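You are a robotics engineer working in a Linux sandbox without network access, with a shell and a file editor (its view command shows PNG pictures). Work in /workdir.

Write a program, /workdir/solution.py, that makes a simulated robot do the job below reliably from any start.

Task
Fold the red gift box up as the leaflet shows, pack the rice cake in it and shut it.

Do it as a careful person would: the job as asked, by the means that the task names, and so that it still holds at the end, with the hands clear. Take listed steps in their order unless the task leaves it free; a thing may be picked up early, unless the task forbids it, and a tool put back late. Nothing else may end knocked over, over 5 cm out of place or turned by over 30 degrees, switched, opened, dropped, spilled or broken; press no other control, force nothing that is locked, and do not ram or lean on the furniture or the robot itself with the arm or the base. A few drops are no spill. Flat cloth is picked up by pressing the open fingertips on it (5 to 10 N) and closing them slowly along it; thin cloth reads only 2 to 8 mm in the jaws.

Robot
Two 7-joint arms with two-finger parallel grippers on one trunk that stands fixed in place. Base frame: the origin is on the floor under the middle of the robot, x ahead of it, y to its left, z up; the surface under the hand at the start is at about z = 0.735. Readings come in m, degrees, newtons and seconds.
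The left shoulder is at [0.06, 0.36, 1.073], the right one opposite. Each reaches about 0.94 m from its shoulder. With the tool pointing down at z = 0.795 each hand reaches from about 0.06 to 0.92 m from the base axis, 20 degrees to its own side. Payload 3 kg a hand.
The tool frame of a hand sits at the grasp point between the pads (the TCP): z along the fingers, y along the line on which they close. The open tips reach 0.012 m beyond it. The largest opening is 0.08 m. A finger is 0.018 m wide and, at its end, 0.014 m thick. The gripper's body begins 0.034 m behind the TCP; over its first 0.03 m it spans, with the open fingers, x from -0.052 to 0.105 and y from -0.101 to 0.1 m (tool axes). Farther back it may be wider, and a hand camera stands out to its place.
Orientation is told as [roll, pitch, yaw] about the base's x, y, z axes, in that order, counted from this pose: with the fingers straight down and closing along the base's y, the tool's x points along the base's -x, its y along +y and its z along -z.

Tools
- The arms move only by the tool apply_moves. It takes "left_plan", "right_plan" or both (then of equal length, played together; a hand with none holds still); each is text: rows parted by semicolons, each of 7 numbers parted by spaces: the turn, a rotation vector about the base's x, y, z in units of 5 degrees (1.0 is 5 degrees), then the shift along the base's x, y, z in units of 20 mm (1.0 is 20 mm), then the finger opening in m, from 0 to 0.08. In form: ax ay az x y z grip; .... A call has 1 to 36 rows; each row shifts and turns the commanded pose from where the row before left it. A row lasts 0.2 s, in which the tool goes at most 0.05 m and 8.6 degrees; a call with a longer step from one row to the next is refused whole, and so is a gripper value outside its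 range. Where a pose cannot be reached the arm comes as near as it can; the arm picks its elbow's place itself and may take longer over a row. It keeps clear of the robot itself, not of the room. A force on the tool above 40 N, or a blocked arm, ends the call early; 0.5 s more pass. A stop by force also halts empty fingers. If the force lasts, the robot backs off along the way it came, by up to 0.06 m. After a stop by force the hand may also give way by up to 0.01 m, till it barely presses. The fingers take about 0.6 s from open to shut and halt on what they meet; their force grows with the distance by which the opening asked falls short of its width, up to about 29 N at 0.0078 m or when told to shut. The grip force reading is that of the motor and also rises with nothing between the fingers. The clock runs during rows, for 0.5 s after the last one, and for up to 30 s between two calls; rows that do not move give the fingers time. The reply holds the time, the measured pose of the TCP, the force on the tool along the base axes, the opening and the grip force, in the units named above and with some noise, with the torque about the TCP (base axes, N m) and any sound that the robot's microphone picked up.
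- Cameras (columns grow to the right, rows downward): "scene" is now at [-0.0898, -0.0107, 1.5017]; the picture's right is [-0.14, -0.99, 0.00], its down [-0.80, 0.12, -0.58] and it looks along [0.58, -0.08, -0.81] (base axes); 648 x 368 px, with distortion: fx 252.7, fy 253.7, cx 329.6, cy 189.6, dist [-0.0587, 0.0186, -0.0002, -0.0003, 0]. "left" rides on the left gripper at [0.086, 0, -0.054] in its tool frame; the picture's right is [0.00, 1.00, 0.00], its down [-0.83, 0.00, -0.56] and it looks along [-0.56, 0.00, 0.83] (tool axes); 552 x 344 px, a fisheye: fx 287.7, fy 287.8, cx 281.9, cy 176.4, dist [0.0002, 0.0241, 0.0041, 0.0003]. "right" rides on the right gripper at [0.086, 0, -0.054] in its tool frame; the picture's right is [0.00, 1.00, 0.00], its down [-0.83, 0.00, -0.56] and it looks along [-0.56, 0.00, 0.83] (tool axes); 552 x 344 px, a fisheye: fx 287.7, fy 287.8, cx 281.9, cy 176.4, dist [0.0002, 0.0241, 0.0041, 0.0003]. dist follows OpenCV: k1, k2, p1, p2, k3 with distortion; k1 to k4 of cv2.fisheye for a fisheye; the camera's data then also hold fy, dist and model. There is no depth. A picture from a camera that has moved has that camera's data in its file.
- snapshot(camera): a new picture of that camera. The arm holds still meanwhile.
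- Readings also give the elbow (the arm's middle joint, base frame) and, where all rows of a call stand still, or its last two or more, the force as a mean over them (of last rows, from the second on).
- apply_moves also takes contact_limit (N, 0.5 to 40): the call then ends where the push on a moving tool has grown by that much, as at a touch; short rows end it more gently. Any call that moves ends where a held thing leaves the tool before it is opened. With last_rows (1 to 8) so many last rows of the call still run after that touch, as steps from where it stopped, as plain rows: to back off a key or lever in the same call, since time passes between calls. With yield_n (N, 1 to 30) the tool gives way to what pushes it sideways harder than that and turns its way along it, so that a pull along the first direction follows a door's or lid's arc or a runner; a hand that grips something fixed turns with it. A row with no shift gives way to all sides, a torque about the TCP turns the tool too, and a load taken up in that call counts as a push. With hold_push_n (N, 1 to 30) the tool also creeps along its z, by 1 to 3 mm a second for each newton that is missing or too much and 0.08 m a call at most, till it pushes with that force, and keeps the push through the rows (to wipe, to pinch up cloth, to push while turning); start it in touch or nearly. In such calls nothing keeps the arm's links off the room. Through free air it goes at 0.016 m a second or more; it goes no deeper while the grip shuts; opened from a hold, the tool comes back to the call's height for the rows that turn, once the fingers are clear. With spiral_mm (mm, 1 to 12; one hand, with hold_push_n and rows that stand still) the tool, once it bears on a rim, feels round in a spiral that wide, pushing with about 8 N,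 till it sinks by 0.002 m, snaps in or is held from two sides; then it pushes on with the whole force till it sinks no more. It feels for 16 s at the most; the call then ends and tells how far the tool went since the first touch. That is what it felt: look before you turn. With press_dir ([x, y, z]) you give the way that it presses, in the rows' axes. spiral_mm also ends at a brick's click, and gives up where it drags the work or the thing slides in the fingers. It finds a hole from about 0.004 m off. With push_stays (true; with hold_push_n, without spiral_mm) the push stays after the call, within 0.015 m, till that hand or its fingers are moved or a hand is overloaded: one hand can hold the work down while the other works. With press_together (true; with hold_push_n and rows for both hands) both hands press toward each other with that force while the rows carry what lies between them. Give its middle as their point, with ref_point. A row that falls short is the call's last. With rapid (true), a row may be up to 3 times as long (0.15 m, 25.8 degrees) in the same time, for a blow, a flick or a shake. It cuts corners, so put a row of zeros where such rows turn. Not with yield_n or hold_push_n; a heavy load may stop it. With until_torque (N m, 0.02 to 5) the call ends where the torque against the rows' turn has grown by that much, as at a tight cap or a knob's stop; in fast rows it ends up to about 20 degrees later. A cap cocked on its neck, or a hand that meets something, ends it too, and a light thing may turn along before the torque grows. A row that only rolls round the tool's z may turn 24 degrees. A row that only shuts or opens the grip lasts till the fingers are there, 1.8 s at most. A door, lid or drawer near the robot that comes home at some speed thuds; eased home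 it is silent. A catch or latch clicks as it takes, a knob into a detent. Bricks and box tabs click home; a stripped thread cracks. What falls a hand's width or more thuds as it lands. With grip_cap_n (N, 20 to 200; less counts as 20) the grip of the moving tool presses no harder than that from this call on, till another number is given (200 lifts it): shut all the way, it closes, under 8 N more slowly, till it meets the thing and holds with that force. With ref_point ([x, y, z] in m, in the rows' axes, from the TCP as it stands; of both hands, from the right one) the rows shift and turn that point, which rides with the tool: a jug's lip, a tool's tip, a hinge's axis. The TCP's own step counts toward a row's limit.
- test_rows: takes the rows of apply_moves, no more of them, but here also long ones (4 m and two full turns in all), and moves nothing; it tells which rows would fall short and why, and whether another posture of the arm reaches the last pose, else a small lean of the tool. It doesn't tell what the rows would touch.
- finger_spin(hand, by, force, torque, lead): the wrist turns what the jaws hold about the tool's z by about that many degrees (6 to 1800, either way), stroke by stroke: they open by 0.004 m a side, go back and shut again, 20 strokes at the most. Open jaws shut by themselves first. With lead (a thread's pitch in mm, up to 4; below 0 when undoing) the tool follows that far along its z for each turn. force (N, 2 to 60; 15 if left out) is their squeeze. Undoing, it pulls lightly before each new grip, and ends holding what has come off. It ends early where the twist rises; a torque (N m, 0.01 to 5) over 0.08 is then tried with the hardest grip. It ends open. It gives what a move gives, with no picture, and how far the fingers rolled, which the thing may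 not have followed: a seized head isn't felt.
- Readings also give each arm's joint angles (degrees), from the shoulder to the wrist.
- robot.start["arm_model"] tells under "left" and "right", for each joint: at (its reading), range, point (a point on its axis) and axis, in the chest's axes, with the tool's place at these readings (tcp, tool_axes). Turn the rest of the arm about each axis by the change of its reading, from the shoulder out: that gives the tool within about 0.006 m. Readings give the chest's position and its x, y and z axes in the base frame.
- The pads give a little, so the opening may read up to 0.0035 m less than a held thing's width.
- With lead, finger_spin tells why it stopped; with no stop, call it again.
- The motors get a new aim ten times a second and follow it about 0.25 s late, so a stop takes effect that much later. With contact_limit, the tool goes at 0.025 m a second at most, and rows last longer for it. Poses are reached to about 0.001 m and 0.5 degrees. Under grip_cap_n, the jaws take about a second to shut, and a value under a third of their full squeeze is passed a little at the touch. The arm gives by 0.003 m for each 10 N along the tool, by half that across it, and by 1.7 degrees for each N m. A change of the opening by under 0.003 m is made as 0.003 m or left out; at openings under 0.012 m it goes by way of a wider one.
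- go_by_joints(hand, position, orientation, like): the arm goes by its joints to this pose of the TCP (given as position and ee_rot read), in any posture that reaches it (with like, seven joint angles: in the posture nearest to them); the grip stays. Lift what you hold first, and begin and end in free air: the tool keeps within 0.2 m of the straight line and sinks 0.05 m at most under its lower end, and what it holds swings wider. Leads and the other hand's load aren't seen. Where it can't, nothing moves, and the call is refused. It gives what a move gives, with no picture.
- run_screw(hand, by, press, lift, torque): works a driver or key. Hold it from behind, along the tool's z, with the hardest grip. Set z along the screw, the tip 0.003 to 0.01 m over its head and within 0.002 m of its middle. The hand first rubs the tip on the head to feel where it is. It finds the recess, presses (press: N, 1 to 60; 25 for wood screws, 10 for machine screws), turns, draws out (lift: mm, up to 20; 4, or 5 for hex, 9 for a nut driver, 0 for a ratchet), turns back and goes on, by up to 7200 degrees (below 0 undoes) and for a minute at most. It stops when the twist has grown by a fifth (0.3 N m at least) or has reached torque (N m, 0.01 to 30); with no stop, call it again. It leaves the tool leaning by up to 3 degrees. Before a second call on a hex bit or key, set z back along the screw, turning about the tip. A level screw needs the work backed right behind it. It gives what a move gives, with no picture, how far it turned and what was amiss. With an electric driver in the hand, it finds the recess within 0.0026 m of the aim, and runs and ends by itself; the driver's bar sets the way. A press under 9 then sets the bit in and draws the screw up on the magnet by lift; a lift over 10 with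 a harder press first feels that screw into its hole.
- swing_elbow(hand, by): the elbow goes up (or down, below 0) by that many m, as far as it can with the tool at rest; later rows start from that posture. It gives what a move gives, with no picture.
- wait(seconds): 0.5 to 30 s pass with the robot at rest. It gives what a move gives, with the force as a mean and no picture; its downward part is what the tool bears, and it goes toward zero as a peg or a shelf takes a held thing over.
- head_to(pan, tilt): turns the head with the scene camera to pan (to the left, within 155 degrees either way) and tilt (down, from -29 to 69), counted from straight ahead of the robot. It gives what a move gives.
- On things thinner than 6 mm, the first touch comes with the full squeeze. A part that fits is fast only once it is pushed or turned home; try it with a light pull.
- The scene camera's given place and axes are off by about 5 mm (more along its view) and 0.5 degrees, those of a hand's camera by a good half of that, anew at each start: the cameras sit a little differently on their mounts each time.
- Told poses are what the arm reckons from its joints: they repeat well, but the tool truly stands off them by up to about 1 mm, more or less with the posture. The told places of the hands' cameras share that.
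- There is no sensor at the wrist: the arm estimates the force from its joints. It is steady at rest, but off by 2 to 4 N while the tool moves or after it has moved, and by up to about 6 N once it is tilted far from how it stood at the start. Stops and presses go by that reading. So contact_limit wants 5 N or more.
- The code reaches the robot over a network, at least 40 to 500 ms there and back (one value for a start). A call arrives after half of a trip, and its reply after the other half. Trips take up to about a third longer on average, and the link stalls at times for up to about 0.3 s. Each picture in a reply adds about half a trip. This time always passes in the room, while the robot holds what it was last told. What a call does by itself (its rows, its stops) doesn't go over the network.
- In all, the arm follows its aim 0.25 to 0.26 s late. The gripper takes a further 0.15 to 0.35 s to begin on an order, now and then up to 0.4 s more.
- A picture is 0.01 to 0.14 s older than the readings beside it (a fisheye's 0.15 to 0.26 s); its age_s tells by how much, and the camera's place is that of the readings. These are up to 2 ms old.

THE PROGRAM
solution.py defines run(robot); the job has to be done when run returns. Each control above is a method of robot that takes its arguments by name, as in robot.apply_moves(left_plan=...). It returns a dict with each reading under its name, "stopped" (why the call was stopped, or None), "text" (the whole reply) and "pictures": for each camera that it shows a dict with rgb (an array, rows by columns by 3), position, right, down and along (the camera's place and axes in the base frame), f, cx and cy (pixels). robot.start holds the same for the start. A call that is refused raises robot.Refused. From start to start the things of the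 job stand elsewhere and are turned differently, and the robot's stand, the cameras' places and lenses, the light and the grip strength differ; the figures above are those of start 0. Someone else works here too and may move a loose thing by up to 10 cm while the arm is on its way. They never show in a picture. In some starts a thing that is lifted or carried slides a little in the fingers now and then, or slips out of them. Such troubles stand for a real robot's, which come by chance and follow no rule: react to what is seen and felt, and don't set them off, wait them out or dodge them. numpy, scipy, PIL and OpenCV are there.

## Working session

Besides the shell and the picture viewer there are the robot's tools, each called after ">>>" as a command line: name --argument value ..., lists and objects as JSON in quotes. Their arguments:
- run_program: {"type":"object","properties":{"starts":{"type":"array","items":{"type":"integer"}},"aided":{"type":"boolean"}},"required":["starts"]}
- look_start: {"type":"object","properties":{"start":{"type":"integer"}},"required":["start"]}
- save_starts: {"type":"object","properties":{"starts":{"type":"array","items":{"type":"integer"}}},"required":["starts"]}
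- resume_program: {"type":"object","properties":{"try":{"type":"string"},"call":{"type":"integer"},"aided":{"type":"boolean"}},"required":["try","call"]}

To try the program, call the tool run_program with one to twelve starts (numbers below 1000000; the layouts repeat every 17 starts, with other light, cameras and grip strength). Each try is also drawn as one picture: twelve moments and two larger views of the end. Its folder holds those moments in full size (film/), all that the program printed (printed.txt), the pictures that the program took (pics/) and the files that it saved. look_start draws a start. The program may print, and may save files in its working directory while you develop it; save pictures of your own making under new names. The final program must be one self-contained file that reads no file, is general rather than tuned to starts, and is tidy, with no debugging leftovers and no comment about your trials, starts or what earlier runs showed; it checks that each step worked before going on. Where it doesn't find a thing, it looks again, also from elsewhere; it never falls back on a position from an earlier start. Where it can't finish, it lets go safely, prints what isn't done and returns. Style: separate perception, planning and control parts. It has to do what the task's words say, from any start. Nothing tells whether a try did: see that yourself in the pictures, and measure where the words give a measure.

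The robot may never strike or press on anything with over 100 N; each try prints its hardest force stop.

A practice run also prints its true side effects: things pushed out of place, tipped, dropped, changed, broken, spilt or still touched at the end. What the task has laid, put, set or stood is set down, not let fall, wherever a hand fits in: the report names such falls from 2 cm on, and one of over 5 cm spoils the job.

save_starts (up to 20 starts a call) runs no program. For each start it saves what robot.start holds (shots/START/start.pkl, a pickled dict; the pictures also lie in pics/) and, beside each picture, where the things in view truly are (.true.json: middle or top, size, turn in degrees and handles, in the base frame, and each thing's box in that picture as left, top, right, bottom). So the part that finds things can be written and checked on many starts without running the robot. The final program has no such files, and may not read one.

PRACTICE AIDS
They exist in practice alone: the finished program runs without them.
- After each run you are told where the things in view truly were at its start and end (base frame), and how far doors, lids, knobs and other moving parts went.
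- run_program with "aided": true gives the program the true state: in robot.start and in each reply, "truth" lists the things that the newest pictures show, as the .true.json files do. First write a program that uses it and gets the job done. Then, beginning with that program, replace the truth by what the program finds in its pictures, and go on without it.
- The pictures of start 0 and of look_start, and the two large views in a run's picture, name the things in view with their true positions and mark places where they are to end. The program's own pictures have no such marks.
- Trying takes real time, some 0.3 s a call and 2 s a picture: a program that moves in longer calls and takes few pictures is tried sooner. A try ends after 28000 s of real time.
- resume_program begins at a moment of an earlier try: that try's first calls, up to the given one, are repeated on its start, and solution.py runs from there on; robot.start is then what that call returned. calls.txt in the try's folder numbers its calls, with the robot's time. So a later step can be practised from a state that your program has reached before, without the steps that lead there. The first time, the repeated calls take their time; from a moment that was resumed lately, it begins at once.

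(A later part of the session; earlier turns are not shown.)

```bash
cd /workdir; cat dev/model.py; cat dev/off.py; cat dev/real.py; cat dev/r5.py; cat dev/build.py; cat dev/go.py
```

```text
"""Rough offline model (own measurements) of the blank and two floating hands, with the robot's call interface."""
import numpy as np, mujoco, pickle, json, cv2, copy
from scipy.spatial.transform import Rotation as Rot
from scipy.spatial import ConvexHull
import sys; sys.path.insert(0,'/workdir/dev')
from kin import Arm
R0=np.diag([-1.,1,-1])
def V(a): return ' '.join('%.6f'%v for v in np.ravel(a))
def prism(poly,z0,z1): return [(x,y,z) for x,y in poly for z in (z0,z1)]
def rectp(u0,u1,v0,v1): return [(u0,v0),(u1,v0),(u1,v1),(u0,v1)]
def panels():
    P={'floor':(None,None,None,rectp(-46.5,46.5,-98.3,98.3),0)}
    P['F']=('floor',(-46.5,0),(0,1),rectp(-105,-46.5,-95,95),190)
    P['B']=('floor',(46.5,0),(0,-1),rectp(46.5,105.3,-95,95),190)
    P['Lid']=('B',(105.3,0),(0,-1),rectp(105.3,195.1,-87,87),174)
    t=[(195.1,82),(225,82),(234,80),(241,75),(245.5,67),(247,59)]
    P['T']=('Lid',(195.1,0),(0,-1),t+[(u,-v) for u,v in t],164)
    for n,s in (('l',1),('r',-1)):
        ear=[(49.5,95),(49.5,132),(52.5,135),(86.5,135),(102.8,111),(102.8,95)]
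        P[n+'fe']=('F',(-76,95*s),(s,0),[(-u,v*s) for u,v in ear],55)
        P[n+'be']=('B',(76,95*s),(s,0),[(u,v*s) for u,v in ear],55)
        P[n+'w']=('Lid',(150,87*s),(s,0),[(u,v*s) for u,v in [(108,87),(110,99),(116,110),(125,120),(136,128),(148,134),(170,134),(187,87)]],79)
        P[n+'o']=('floor',(0,98.3*s),(s,0),[(u,v*s) for u,v in [(-46,98.3),(46,98.3),(47.3,157.4),(-47.3,157.4)]],93)
        P[n+'t']=(n+'o',(0,157.4*s),(s,0),rectp(-45.5,45.5,157.4*s,164.2*s),86)
        P[n+'i']=(n+'t',(0,164.2*s),(s,0),[(u,v*s) for u,v in [(-43,164.2),(43,164.2),(40.5,221.5),(-40.5,221.5)]],86)
    return P
LONG={'F':'front wall','B':'back wall','Lid':'lid','T':'tuck flap'}
for n,w in (('l','left'),('r','right')):
    LONG.update({n+'fe':w+' front ear',n+'be':w+' back ear',n+'w':w+' lid wing',n+'o':w+' outer wall',n+'t':w+' wall top',n+'i':w+' inner wall'})
def cyl(r,z0,z1,n=12): return [(r*np.cos(a),r*np.sin(a),z) for a in np.arange(n)*2*np.pi/n for z in (z0,z1)]
def boxv(x,y,z): return [(a,b,c) for a in x for b in y for c in z]
HAND={'body':boxv((-17,17),(-97,97),(-34,))+boxv((-20,20),(-101,101),(-39,))+boxv((-21,21),(-97,97),(-95,))+cyl(32,-93,-107),
      'black':boxv((-52,-28),(-17,17),(-48,-88)),
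      'cam':[(96+a*0.83-c*0.56*0,b,-60+c) for a,b,c in boxv((-12,12),(-11,11),(-13,15))],
      'stalk':boxv((25,),(-4.5,4.5),(-86,-95))+boxv((88,),(-4.5,4.5),(-60,-69)),
      'l7':cyl(44,-107,-250)}
def finger(s):
    tip=[(x,y*s,z) for x,z in [(-9,-6),(9,-6),(-9,8.5),(9,8.5),(-8,11),(8,11),(-5.5,12.2),(5.5,12.2)] for y in (1.2,14 if z<9 else 13)]
    sh=boxv((-9,9),(7*s,14*s),(-3.5,))+boxv((-10.5,10.5),(11*s,24.5*s),(-21,))+boxv((-10.5,10.5),(11*s,25.5*s),(-34,))
    return {'tip':tip,'shank':sh,'pad':boxv((-8.5,8.5),(0,6*s),(-6,11.6))}
class Refused(Exception): pass
class Model:
    Refused=Refused
    def __init__(s,start=0,mu=0.45,my=1.5,seed=0,noise=0.0,arms=True,imp="0.95 0.99",heavy=3,ref=0.005,muf=float(__import__('os').environ.get('MUF',1.0))):
        s.rng=np.random.default_rng(seed); s.noise=noise; s.use_arms=arms
        D=pickle.load(open('/workdir/shots/%d/start.pkl'%start,'rb')); th={}
        for c in ('scene','left','right'):
            for t in json.load(open('/workdir/shots/%d/pics/000_%s.true.json'%(start,c)))['things']: th[t['name']]=t
        b=th['red gift box']; s.O=np.array([*b['centre'][:2],0.744]); s.yaw=b['yaw']+90; ck=th['rice cake']
        s.P=P=panels(); s.mesh={}
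        def mesh(n,v): s.mesh[n]=np.array(v,float)/1000; return n
        def body(n):
            par,piv,ax,poly,w=P[n]; o=np.array(piv if piv else (0,0),float); po=np.array(P[par][1] if par and P[par][1] else (0,0),float)
            mesh(n,prism(np.array(poly)-o,-1.4,1.4))
            if par: x='<body gravcomp="GC" name="%s" pos="%s 0"><joint name="%s" axis="%s 0" range="-140 140" armature="2e-6" damping="%g" frictionloss="%g"/>'%(n,V((o-po)/1000),n,V(ax),w*2e-5,w*my*1e-3*0.06)
            else: x='<body gravcomp="GC" name="floor" pos="%s" euler="0 0 %g"><freejoint/>'%(V(s.O+[0,0,0.0014]),s.yaw)
            x+='<geom name="%s" type="mesh" mesh="%s" density="DENS" contype="1" conaffinity="7"/>'%(n,n)
            return x+''.join(body(k) for k in P if P[k][0]==n)+'</body>'
        X=body('floor'); act=''; eq=''
        for h in ('left','right'):
            c=h[0].upper()
            X+='<body name="%s" gravcomp="1"><inertial pos="0 0 0" mass="2" diaginertia=".02 .02 .02"/>'%h
            for i,a in enumerate(np.eye(3)):
                X+='<joint name="%s%d" type="slide" axis="%s" damping="130"/>'%(c,i,V(a)); act+='<position joint="%s%d" kp="3000"/>'%(c,i)
            for i,a in enumerate(np.eye(3)[::-1]):
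                X+='<joint name="%s%d" axis="%s" damping="1.6"/>'%(c,i+3,V(a)); act+='<position joint="%s%d" kp="34"/>'%(c,i+3)
            X+='<body name="%stool" quat="0 0 1 0" gravcomp="1">'%c
            for k,v in HAND.items(): X+='<geom name="%s" type="mesh" mesh="%s" mass="0.001" contype="2" conaffinity="4"/>'%(c+k,mesh(c+k,v))
            for sg,nm in ((1,'+'),(-1,'-')):
                X+='<body name="%sf%s" gravcomp="1"><joint name="%sf%s" type="slide" axis="0 %d 0" range="0 0.04" damping="40" armature="0.2"/>'%(c,nm,c,nm,sg)
                for k,v in finger(sg).items(): X+='<geom name="%s" type="mesh" mesh="%s" mass="0.01" contype="2" conaffinity="4" condim="4" friction="%g 0.003 0.0001"/>'%(c+k+nm,mesh(c+k+nm,v),muf)
                X+='</body>'
            X+='</body></body>'; act+='<position joint="%sf+" kp="15000" forcerange="-64 64"/>'%c; eq+='<joint joint1="%sf+" joint2="%sf-" solref="0.004 1" solimp="0.99 0.999 0.001"/>'%(c,c)
        st={'board':boxv((-125,495),(-275,275),(-9,0)),'table':boxv((-165,560),(-700,600),(-40,-9)),'leaf':boxv((267,271),(-210,210),(0,))+boxv((458,462),(-210,210),(265,))}
        X+='<body name="env" pos="%s" euler="0 0 %g">'%(V(s.O),s.yaw)+''.join('<geom name="%s" type="mesh" mesh="%s" contype="4" conaffinity="0"/>'%(k,mesh(k,v)) for k,v in st.items())+'</body>'
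        cake=[(x,23*k*np.cos(a),20.5*k*np.sin(a)) for x,k in ((-71,.55),(-62,1),(62,1),(71,.55)) for a in (np.arange(12)+.5)*np.pi/6]
        X+='<body name="cake" pos="%s" euler="0 0 %g"><freejoint/><geom name="cake" type="mesh" mesh="%s" mass="0.2" contype="5" conaffinity="7"/></body>'%(V(np.array(ck['centre'])+[0,0,.002]),ck['yaw'],mesh('cake',cake))
        xml='<mujoco><option timestep="0.002" integrator="implicitfast" cone="elliptic" impratio="10"/><default><geom friction="%g 0.003 0.0001" solref="0.004 1" solimp="%s 0.001"/><joint solreflimit="0.004 1" solreffriction="0.004 1" solimpfriction="0.99 0.999 0.001"/></default><asset>%s</asset><worldbody>%s</worldbody><equality>%s</equality><actuator>%s</actuator></mujoco>'%(mu,imp,''.join('<mesh name="%s" vertex="%s"/>'%(k,V(v)) for k,v in s.mesh.items()),X,eq,act)
        xml=xml.replace('GC',str(1-1/heavy)).replace('DENS',str(165*heavy)).replace('0.0001" solref="0.004 1"','0.0001" solref="%g 1"'%ref)
        import re
        for k,v in s.mesh.items():
            if k in('floor','F','B','Lid','lo','ro','lt','rt','board','table') or 'pad' in k:
                xml=xml.replace('type="mesh" mesh="%s"'%k,'type="box" pos="%s" size="%s"'%(V((v.max(0)+v.min(0))/2),V(np.ptp(v,axis=0)/2)))
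        s.m=m=mujoco.MjModel.from_xml_string(xml); s.d=d=mujoco.MjData(m)
        s.names=[k for k in P if k!='floor']; s.jid=np.array([m.joint(k).id for k in s.names]); s.qa=m.jnt_qposadr[s.jid]
        s.My=np.array([P[k][4] for k in s.names])*my*1e-3; s.mx=np.zeros(len(s.names)); s.mn=s.mx.copy(); s.creep=s.mx.copy(); s.latched=set()
        s.cmd={}; s.gap={}; s.arm={}; s.q={}; s.off={}; s.aim={}
        for i,h in enumerate(('left','right')):
            s.cmd[h]=(np.array(D[h+'_position']),Rot.from_euler('xyz',D[h+'_ee_rot'],degrees=True).as_matrix()); s.gap[h]=0.08; s.off[h]=np.zeros(3)
            c=s.coords(h,*s.cmd[h],np.zeros(6)); a=m.jnt_qposadr[m.joint(h[0].upper()+'0').id]; d.qpos[a:a+6]=c; d.qpos[a+6:a+8]=0.04
            d.ctrl[7*i:7*i+7]=[*c,0.04]; s.arm[h]=Arm(h); s.q[h]=np.radians(D[h+'_joint angles'])
        s.gn=[m.geom(i).name for i in range(m.ngeom)]; s.log={}; s.frames=[]; s.heard=[]; s.notes=[]
        s.tris={k:(v,ConvexHull(v).simplices) for k,v in s.mesh.items()}
        s.advance(0.5); s.start=s.reply(None); s.start['arm_model']=D['arm_model']; s.start['chest position']=D['chest position']; s.start['chest axes']=D['chest axes']
    def coords(s,h,p,R,prev):
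        e=Rot.from_matrix(R).as_euler('ZYX'); e[0]+=np.round((prev[3]-e[0])/2/np.pi)*2*np.pi
        return np.r_[p+s.off[h],e]
    def creases(s,dt):
        th=np.degrees(s.d.qpos[s.qa]); s.mx=np.maximum(s.mx,th); s.mn=np.minimum(s.mn,th)
        rest=np.clip(0.52*(s.mx-11),0,None)+np.clip(0.52*(s.mn+11),None,0)+s.creep
        s.creep+=np.where((rest<68)&(s.mx>11),(th-rest)*dt/150,0); rest=np.minimum(rest,68)
        span=np.maximum(np.maximum(s.mx-rest,rest-s.mn*(s.mn<-11)-1e3*(s.mn>=-11)),13)
        k=s.My/np.radians(span)
        for n in 'lr':
            ix=[s.names.index(n+c) for c in 'oti']
            if n not in s.latched and abs(th[ix[0]]-90)<10 and th[ix[1]]+th[ix[2]]>177: s.latched.add(n); s.heard.append('click')
            if n in s.latched: rest[ix]=90; k[ix]=3
        for w in 'FB': s.m.dof_frictionloss[s.m.joint(w).dofadr[0]]=(0.017+0.15*len(s.latched))
        s.m.qpos_spring[s.qa]=np.radians(rest); s.m.jnt_stiffness[s.jid]=k
    def force(s,h):
        i=0 if h=='left' else 7; a=s.m.jnt_qposadr[s.m.joint(h[0].upper()+'0').id]; v=s.m.jnt_dofadr[s.m.joint(h[0].upper()+'0').id]
        return s.d.qfrc_constraint[v:v+3].copy()
    def advance(s,t,path=None,limit=None):
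        d=s.d; f6=np.zeros(6); n=int(round(t/0.02)); f0={h:s.force(h) for h in s.cmd}
        for j in range(n):
            if path:
                for i,h in enumerate(('left','right')):
                    if h in path:
                        a,b,g=path[h]; d.ctrl[7*i:7*i+6]=a+(b-a)*(j+1)/n; s.gap[h]=g
            for i,h in enumerate(('left','right')):
                g=s.gap[h]/2 if s.gap[h]>0 else -0.005; d.ctrl[7*i+6]+=np.clip(g-d.ctrl[7*i+6],-0.0013,0.0013)
            s.creases(0.02); mujoco.mj_step(s.m,d,10)
            tot={}
            for k in range(d.ncon):
                a,b=sorted((s.gn[d.contact.geom1[k]].replace('pad','tip'),s.gn[d.contact.geom2[k]].replace('pad','tip')))
                if 'board' in (a,b) and (a in s.P or b in s.P or 'cake' in (a,b)) or (a,b)==('cake','table'): continue
                mujoco.mj_contactForce(s.m,d,k,f6); tot[a+'/'+b]=tot.get(a+'/'+b,0)+f6[0]
            for k,v in tot.items(): s.log[k]=max(s.log.get(k,0),v)
            for h in s.cmd:
                f=s.force(h)
                if path and np.linalg.norm(f)>40 and np.linalg.norm(f0[h])<=40: return 'force on the tool passed its limit (%s hand)'%h
                if path and limit and h in path and np.linalg.norm(f-f0[h])>limit: return 'contact (%s hand)'%h
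    def pose(s,h):
        b=s.d.body(h); return b.xpos-s.off[h],b.xmat.reshape(3,3).copy()
    def capsules(s,h):
        p,R,P,A=s.arm[h].fk(s.q[h]); w=P[4]; top=p-R[:,2]*0.207
        return [(P[0],P[2],.07),(P[2],P[3],.07),(P[3],P[3]+(w-P[3])*.45,.065),(P[3]+(w-P[3])*.45+A[5]*.05,w+A[5]*.07,.045),(w-A[5]*.0,w+A[5]*.08,.052),(w,top,.052),(top-R[:,2]*.01,p-R[:,2]*.14,.046)]
    def track(s):
        for h in s.cmd:
            if not s.use_arms: continue
            a=s.arm[h]; p,R=s.cmd[h]; q=s.q[h]
            _,_,P,A=a.fk(q); J=np.vstack([np.cross(A,p-P).T,A.T]); nv=np.linalg.svd(J)[2][-1]
            x=(q-a.rng.mean(1))/(np.ptp(a.rng,axis=1)/2); g=-np.sign(x)*np.abs(x)**7*0.5; g[2]-=0.05*q[2]
            q,e=a.ik(p,R@R0,np.clip(q+nv*np.clip(nv@g,-.06,.06),*a.rng.T),30); s.q[h]=q
            if e>1e-3: s.log['!reach'+h[0]]=max(s.log.get('!reach'+h[0],0),e*1000)
            mg=np.degrees(np.minimum(q-a.rng[:,0],a.rng[:,1]-q))
            if mg.min()<3: s.log['!q%d%s'%(mg.argmin()+1,h[0])]=1
        G=[[s.m.geom(c+k).id for k in ['body','black','cam','l7','shank+','shank-']] for c in 'LR']
        if np.linalg.norm(s.cmd['left'][0]-s.cmd['right'][0])<0.45:
            dist,i,j=min((mujoco.mj_geomDistance(s.m,s.d,i,j,0.03,None),i,j) for i in G[0] for j in G[1])
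            if dist<0.012 and dist!=0: k='!'+s.gn[i]+'/'+s.gn[j]; s.log[k]=min(s.log.get(k,99),dist*1000)
        if s.use_arms:
            t=np.linspace(0,1,7)[:,None]; S=[]
            for h in s.cmd:
                C=s.capsules(h); S.append((np.vstack([a+(b-a)*t for a,b,r in C]),np.repeat([r for a,b,r in C],7)))
            dist=(np.linalg.norm(S[0][0][:,None]-S[1][0][None],axis=2)-S[0][1][:,None]-S[1][1][None]).min()
            if dist<0.015: s.log['!arms']=min(s.log.get('!arms',99),dist*1000)
            B=Rot.from_euler('z',s.yaw,degrees=True).as_matrix()
            for h,(pts,r) in zip('lr',S):
                L=(pts-s.O)@B; e=np.clip((L[:,0]-.267)*.585+L[:,2]*.811,0,.327)
                dd=np.sqrt((L[:,0]-.267-e*.585)**2+(L[:,2]-e*.811)**2+np.clip(np.abs(L[:,1])-.21,0,None)**2)-r
                if dd.min()<0.012: s.log['!leaf'+h]=min(s.log.get('!leaf'+h,99),dd.min()*1000)
    def apply_moves(s,left_plan=None,right_plan=None,contact_limit=None,**kw):
        s.log={}; s.heard=[]; rows={h:[np.array(r.split(),float) for r in p.split(';')] for h,p in (('left',left_plan),('right',right_plan)) if p}
        n=len(next(iter(rows.values()))); assert n<=36 and all(len(r)==n for r in rows.values()); stop=None; k3=3 if kw.get('rapid') else 1
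        for h in rows:
            for r in rows[h]:
                if np.linalg.norm(r[:3])*5>8.6*k3 or np.linalg.norm(r[3:6])*20>50*k3 or not 0<=r[6]<=0.08: raise Refused('step too long %s'%r)
        for k in range(n):
            path={}; T=0.2
            for h in rows:
                r=rows[h][k]; i=0 if h=='left' else 7; p,R=s.cmd[h]
                s.cmd[h]=(p+r[3:6]*.02,Rot.from_rotvec(r[:3]*5,degrees=True).as_matrix()@R)
                if s.noise: w=min(1,np.linalg.norm(r[3:6])*20/60); s.off[h]=s.off[h]*np.sqrt(1-w)+np.sqrt(w)*s.rng.normal(0,s.noise/1000,3)
                path[h]=(s.d.ctrl[i:i+6].copy(),s.coords(h,*s.cmd[h],s.d.ctrl[i:i+6]),r[6])
                if contact_limit: T=max(T,np.linalg.norm(r[3:6])*.02/.025)
            if all(np.abs(rows[h][k][:6]).max()<1e-6 for h in rows): T=max([T]+[abs(rows[h][k][6]-s.gap[h])/.13+.1 for h in rows])
            stop=s.advance(T,path,contact_limit)
            if stop:
                stop='stopped in row %d: %s'%(k+1,stop)
                for h in rows:
                    i=0 if h=='left' else 7; s.cmd[h]=s.pose(h); s.d.ctrl[i:i+6]=s.coords(h,*s.cmd[h],s.d.ctrl[i:i+6])
                break
            s.track()
            if s.film: s.frames.append(s.shapes())
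        s.advance(0.3); s.d.time+=0.5
        return s.reply(stop)
    film=False
    def wait(s,seconds): s.log={}; s.advance(seconds); return s.reply(None)
    def snapshot(s,camera): s.log={}; s.d.time+=0.1; r=s.reply(None); r['pictures']={camera:{'rgb':np.zeros((4,4,3),np.uint8)}}; return r
    def head_to(s,**k): s.d.time+=1; return s.reply(None)
    def reply(s,stop):
        r={'stopped':stop,'time_s':s.d.time,'pictures':{}}
        for i,h in enumerate(('left','right')):
            p,R=s.pose(h); a=s.m.jnt_qposadr[s.m.joint(h[0].upper()+'f+').id]
            r.update({h+'_position':p.tolist(),h+'_ee_rot':Rot.from_matrix(R).as_euler('xyz',degrees=True).tolist(),h+'_force':s.force(h).tolist(),h+'_finger_gap':float(s.d.qpos[a:a+2].sum()),h+'_grip_force':abs(s.d.actuator_force[7*i+6])/2,h+'_joint angles':np.degrees(s.q[h]).tolist()})
        T=[]
        for b,n,o in (('floor','red gift box',-90),('cake','rice cake',0)):
            M=s.d.body(b).xmat.reshape(3,3); T.append({'name':n,'centre':s.d.body(b).xpos.tolist(),'yaw':np.degrees(np.arctan2(M[1,0],M[0,0]))+o,'tilt':round(np.degrees(np.arccos(min(1,M[2,2]))))})
        r['truth']=T+[{'name':'red gift box '+LONG[k],'now':np.degrees(s.d.qpos[a])} for k,a in zip(s.names,s.qa)]
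        r['text']='model: '+' '.join('%s=%.0f'%kv for kv in sorted(s.log.items()) if kv[1]>0.3 or kv[0][0]=='!')+(' heard: a click' if s.heard else '')
        return r
    def shapes(s):
        out=[]
        for k,(v,tr) in s.tris.items():
            b=s.d.body(s.m.geom(k).bodyid[0]); out.append((k,v@b.xmat.reshape(3,3).T+b.xpos,tr))
        return out
    def view(s,shapes,az,el,c=(0,0,.06),W=420,H=330,scale=800):
        a,e=np.radians([az+s.yaw,el]); f=np.array([np.cos(a)*np.cos(e),np.sin(a)*np.cos(e),-np.sin(e)]); r=np.array([np.sin(a),-np.cos(a),0]); dn=np.cross(f,r)
        C=s.d.body('floor').xpos+Rot.from_euler('z',s.yaw,degrees=True).apply(c); im=np.full((H,W,3),235,np.uint8); zb=np.full((H,W),9.,np.float32); idb=np.zeros((H,W),np.int16)
        for gi,(k,v,tr) in enumerate(shapes):
            col=(60,60,220) if k in s.P else (60,170,60) if k=='cake' else (140,190,220) if k=='board' else (90,110,150) if k=='table' else (240,240,240) if k=='leaf' else (70,70,70) if k[1:4] in('pad','tip','bla','cam','sta') else (240,200,170) if k[0]=='L' else (170,230,240)
            if k[1:] in('fe','be','w','i') or k=='T': col=(110,120,250)
            q=(v-C)@np.array([r,dn,f]).T; px=q[:,:2]*scale+[W/2,H/2]
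            for t in tr:
                n=np.cross(q[t[1]]-q[t[0]],q[t[2]]-q[t[0]]); n/=np.linalg.norm(n)+1e-15
                if n@(q[t[0]]-q.mean(0))<0: n=-n
                if n[2]>-0.01: continue
                x0,y0=np.clip(np.floor(px[t].min(0)).astype(int),0,[W,H]); x1,y1=np.clip(np.ceil(px[t].max(0)).astype(int)+1,0,[W,H])
                if x1<=x0 or y1<=y0: continue
                mk=np.zeros((y1-y0,x1-x0),np.uint8); cv2.fillConvexPoly(mk,np.round((px[t]-[x0,y0])*16).astype(np.int32),1,shift=4)
                z=q[t[0],2]-(n[0]*(np.arange(x0,x1)[None]-px[t[0],0])+n[1]*(np.arange(y0,y1)[:,None]-px[t[0],1]))/scale/n[2]; z=np.clip(z,q[t,2].min(),q[t,2].max())
                mk=(mk>0)&(z<zb[y0:y1,x0:x1]); zb[y0:y1,x0:x1][mk]=z[mk]; idb[y0:y1,x0:x1][mk]=gi+1
                im[y0:y1,x0:x1][mk]=np.array(col)*(0.55+0.45*abs(n@[.3,.6,.74]))
        im[1:,1:][(idb[1:,1:]!=idb[:-1,1:])|(idb[1:,1:]!=idb[1:,:-1])]=30
        return im
    def state(s): return copy.deepcopy({k:getattr(s,k) for k in('d','mx','mn','creep','latched','cmd','gap','q','off')})
    def restore(s,st):
        for k,v in copy.deepcopy(st).items(): setattr(s,k,v)
import sys,time,pickle,os; sys.path.insert(0,'/workdir/dev')
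from model import Model,LONG
import numpy as np
np.set_printoptions(precision=0,suppress=True,linewidth=200)
for f in sorted(os.listdir('/workdir/src')):
    if f.endswith('.py'): exec(compile(open('/workdir/src/'+f).read(),f,'exec'))
SH={'red gift box '+v:k for k,v in LONG.items()}
def truth_frame(reply):
    b=[t for t in reply['truth'] if t['name']=='red gift box'][0]
    return Frame((b['centre'][0]*1000,b['centre'][1]*1000,744),b['yaw']+90)
def angles(reply): return {SH[t['name']]:t['now'] for t in reply['truth'] if t['name'] in SH}
class T:
    def __init__(s,start,verbose=True,**kw):
        s.r=Model(start,**kw); s.a=Arms(s.r); s.f0=s.f=truth_frame(s.a.reply); s.pics=[]; s.verbose=verbose; s.start=start; s.flags={}; s.tot={}; s.errs=''
        am=s.r.apply_moves
        def w(**k):
            r=am(**k)
            for k,v in s.r.log.items(): s.acc[k]=(min if k[0]=='!' and 'reach' not in k else max)(s.acc.get(k,v),v)
            return r
        s.r.apply_moves=w; s.acc={}
    def now(s,f): return {h:s.a.aimed(f,h) for h in HANDS}
    def loc(s): s.f=truth_frame(s.a.reply)
    def do(s,plan,*args,side=1,film=None,views=((90,8),(35,35)),each=False,**kw):
        f=s.f.mirrored(side); beats=plan(s.now(f),*args) if 'now' in plan.__code__.co_varnames[:1] else plan(*args)
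        for i,bs in enumerate([[b] for b in beats] if each else [beats]):
            s.acc={}; s.r.film=bool(film); s.r.frames=[]; err=''
            try: s.a.play(f,bs,**kw)
            except Trouble as e: err=' TROUBLE '+str(e)
            g=truth_frame(s.a.reply); A=angles(s.a.reply); s.errs+=' STOP'*bool(err); s.tot={k:max(s.tot.get(k,0),s.acc.get(k,0)) for k in {*s.tot,*s.acc}}
            s.flags[plan.__name__+str(side)]=' '.join('%s=%.0f'%kv for kv in sorted(s.acc.items()) if kv[0][0]=='!')+err
            if s.verbose: print('%s%s t=%.0f d%s y%.1f t%d | %s | %s%s'%(plan.__name__,'.%d'%i if each else '',s.a.reply['time_s'],s.f.from_base(g.origin)[:2],g.yaw-s.f.yaw,s.a.reply['truth'][0]['tilt'],' '.join('%s=%.0f'%kv for kv in A.items() if abs(kv[1])>2.5),' '.join('%s=%.0f'%kv for kv in sorted(s.acc.items()) if kv[1]>0.3 or kv[0][0]=='!'),err))
            if film and s.r.frames:
                F=s.r.frames
                for k in (np.linspace(0,len(F)-1,film+1)[1:] if isinstance(film,int) else [min(k,len(F)-1) for k in film]):
                    im=np.vstack([s.r.view(F[int(k)],*v,W=330,H=260,scale=750) for v in views]); cv2.putText(im,'%s %d'%(plan.__name__[:12],k),(2,12),0,0.45,(0,0,0)); s.pics.append(im)
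    def sheet(s,n=5,name='a'):
        P=s.pics+[s.pics[0]*0]*(-len(s.pics)%n); cv2.imwrite('/workdir/dev/%s.png'%name,np.vstack([np.hstack(P[i:i+n]) for i in range(0,len(P),n)])); s.pics=[]
    def save(s,n): pickle.dump((s.r.state(),s.a.aim,s.a.reply,s.f.origin,s.f.yaw),open('/tmp/st_%s_%d.pkl'%(n,s.start),'wb'))
    def load(s,n):
        st,s.a.aim,s.a.reply,o,y=pickle.load(open('/tmp/st_%s_%d.pkl'%(n,s.start),'rb')); s.r.restore(st); s.f=Frame(o,y)
    def snap(s,*c): pass
    def mu(s,m):
        for i,n in enumerate(s.r.gn):
            if n[1:4] in('tip','pad','sha'): s.r.m.geom_friction[i,0]=m
    def sweep(s,state,fn,keys,errs=((0,0),(3,0),(-3,0),(0,3),(0,-3)),mus=(0.6,1.5),watch=''):
        out=[]
        for m in mus:
            line=[]
            for e in errs:
                s.load(state); s.mu(m); f0=s.f; s.f=s.f.moved(*e); v=s.verbose; s.verbose=False; s.tot={}; s.errs=''; fn(); s.verbose=v
                g=truth_frame(s.a.reply); A=angles(s.a.reply)
                big=max([(v,k) for k,v in s.tot.items() if k[0]!='!' and re.search(watch,k)] or [(0,'')])
                line.append('%s d%s t%d %s=%.0f%s'%(','.join('%.0f'%A[k] for k in keys.split()),f0.from_base(g.origin)[:2],s.a.reply['truth'][0]['tilt'],big[1],big[0],s.errs))
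            print('  mu',m,' | '.join(line))
import re

# ---- development driver ----
import json
np.set_printoptions(precision=0,suppress=True,linewidth=200)
LONG={'F':'front wall','B':'back wall','Lid':'lid','T':'tuck flap'}
for n,w in (('l','left'),('r','right')):
    LONG.update({n+'fe':w+' front ear',n+'be':w+' back ear',n+'w':w+' lid wing',n+'o':w+' outer wall',n+'t':w+' wall top',n+'i':w+' inner wall'})
SH={'red gift box '+v:k for k,v in LONG.items()}
class Spy:
    def __init__(s,robot):
        s.robot=robot; s.start=robot.start; s.Refused=robot.Refused; s.n=RESUME['n'] if RESUME else 0; s.things={}; s.notes=[]; s.see(robot.start); s.last=robot.start
    def see(s,r):
        for t in r.get('truth',[]): s.things[t['name']]=t
    def __getattr__(s,name):
        def call(**k):
            r=getattr(s.robot,name)(**k); s.n+=1; s.see(r); s.last=r
            for l in r['text'].split('\n'):
                key=l.split(':')[0]
                if not(key.startswith(('left_','right_','chest','head','time_s','stopped','stops so')) or 'allow a turn' in key): s.notes.append(l[:230])
            open('log.jsonl','a').write(json.dumps({'n':s.n,'call':name,**{k:v for k,v in r.items() if k not in('pictures','arm_model')}},default=lambda a:a.tolist())+'\n')
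            return r
        return call
    def frame(s):
        b=s.things['red gift box']; return Frame((b['centre'][0]*1000,b['centre'][1]*1000,744),b['yaw']+90)
    def line(s,f):
        g=s.frame(); A={SH[k]:t['now'] for k,t in s.things.items() if k in SH}
        return 'd%s y%.0f t%d | %s'%(f.from_base(g.origin)[:2],g.yaw-f.yaw,s.things['red gift box']['tilt'],' '.join('%s=%.0f'%(k,A[k]) for k in LONG if abs(A.get(k,0))>2.5))
class T:
    def __init__(s,robot):
        s.r=Spy(robot); s.a=Arms(s.r)
        if RESUME:
            s.f=Frame(*RESUME['f']); s.f0=Frame(*RESUME['f0']); s.a.aim={h:Pose(np.array(p),np.array(R),g) for h,(p,R,g) in RESUME['aim'].items()}
        else: s.f0=s.f=s.r.frame()
    def now(s,f): return {h:s.a.aimed(f,h) for h in HANDS}
    def loc(s): s.f=s.r.frame(); s.keep()
    def keep(s):
        open('state.jsonl','a').write(json.dumps({'n':s.r.n,'f':[s.f.origin,s.f.yaw],'f0':[s.f0.origin,s.f0.yaw],'aim':s.a.aim},default=lambda a:a.tolist())+'\n')
    def save(s,n): pass
    def sheet(s,*a): pass
    def snap(s,*cams):
        for c in cams or ('scene','left','right'): s.r.snapshot(camera=c)
        s.keep()
    def do(s,plan,*args,side=1,film=None,views=None,each=False,**kw):
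        f=s.f.mirrored(side); beats=plan(s.now(f),*args) if 'now' in plan.__code__.co_varnames[:1] else plan(*args)
        cuts=list(range(len(beats)+1)) if each is True else [0,*(each or []),len(beats)]
        for i,j in zip(cuts,cuts[1:]):
            err=''; s.r.notes=[]
            try: s.a.play(f,beats[i:j],**kw)
            except Trouble as e: err=' TROUBLE '+str(e)[:200]
            R=s.a.reply
            print('%d %s.%d t=%.0f %s | %s %s%s'%(s.r.n,plan.__name__,j-1,R['time_s'],s.r.line(s.f),' '.join('%s%s g%.0f'%(h[0],np.array(R[h+'_force'])@s.f.axes,R[h+'_finger_gap']*1000) for h in HANDS),' '.join(s.r.notes),err)); s.keep()
            if err and 'held thing' not in err: s.snap(); raise SystemExit
def run(robot):
    try: script(T(robot))
    except SystemExit: pass
def lid_back(now,wall,angle):
    return [beat(FOLD,left=[swung(now['left'],about(BACK,59,wall,0),'y',a) for a in steps(0,angle)[1:]])]
def body(t):
    t.do(slide_forward,40); t.loc(); t.snap('left','right')
    t.do(ease_back_crease); t.do(fold_front_wall); t.loc(); t.snap('left','right'); t.do(fold_back_wall); t.loc(); t.snap('right')
    t.do(take_front_wall,62,70); t.loc()
    t.do(carry,np.clip(430-t.f0.origin[0],-10,40)-t.f0.from_base(t.f.origin)[0],0,0); t.loc(); t.snap('left','right'); t.save('walls')
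    t.do(fold_ear,1,60); t.do(fold_ear,-1,62); t.do(raise_side,224,4); t.loc(); t.snap('right')
    t.do(take_lid,58,side=-1); t.do(let_go_front); t.loc(); t.snap('left','right'); t.save('lid')
    t.do(fold_ear,-1,62,side=-1); t.do(fold_ear,1,59,side=-1)
    t.do(set_gap,'left',30,side=-1); t.loc(); t.snap('left','right'); t.do(retake_lid,58,side=-1)
    t.do(raise_side,98,6.5,side=-1)
    t.do(swing_lid,30,side=-1); t.loc(); t.snap(); t.save('swung')
    t.do(bar_side,side=-1,each=[5,6]); t.loc(); t.snap('left','right')
    t.do(let_go_lid,side=-1)
    t.do(roll_side,each=[3]); t.do(latch_side); t.do(leave_side); t.snap('right')
    t.do(take_lid,80,side=-1); t.do(lift_bar,side=-1); t.loc(); t.snap('left','right'); t.save('half')
    t.do(roll_side,side=-1,each=[3]); t.do(latch_side,side=-1); t.do(leave_side,side=-1); t.loc(); t.snap(); t.save('body')
def flaps(t,**k):
    t.do(fold_wing,80,81,True,side=-1,**k); t.do(fold_tuck,80,81,**k); t.loc(); t.snap('left','right')
    t.do(hold_side,side=-1,**k); t.save('held')
def script(t):
    body(t); flaps(t)
    t.do(lid_back,80,25,side=-1); t.do(lid_back,80,25,side=-1); t.do(set_gap,'left',76,side=-1); t.snap('scene')
"""build.py exp.py [run call]: solution.py = src + driver + experiment"""
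import sys,os,json
s=''.join(open('/workdir/src/'+f).read() for f in sorted(os.listdir('/workdir/src')) if f.endswith('.py'))
if len(sys.argv)>1:
    R=None
    if len(sys.argv)>2: R=[r for r in map(json.loads,open(sys.argv[2]+'/state.jsonl')) if r['n']==int(sys.argv[3])][-1]
    s+='\nRESUME=%r\n'%R+open('/workdir/dev/real.py').read()+open(sys.argv[1]).read()
compile(s,'s','exec'); open('/workdir/solution.py','w').write(s)
exec(open('/workdir/dev/off.py').read())
exec(open(sys.argv[1]).read())
for s in sys.argv[2:]:
    t=T(int(s),verbose=len(sys.argv)==3); script(t)
    if not t.verbose: print(s,' '.join('%s=%.0f'%kv for kv in angles(t.a.reply).items()),{k:v for k,v in t.flags.items() if v})
```

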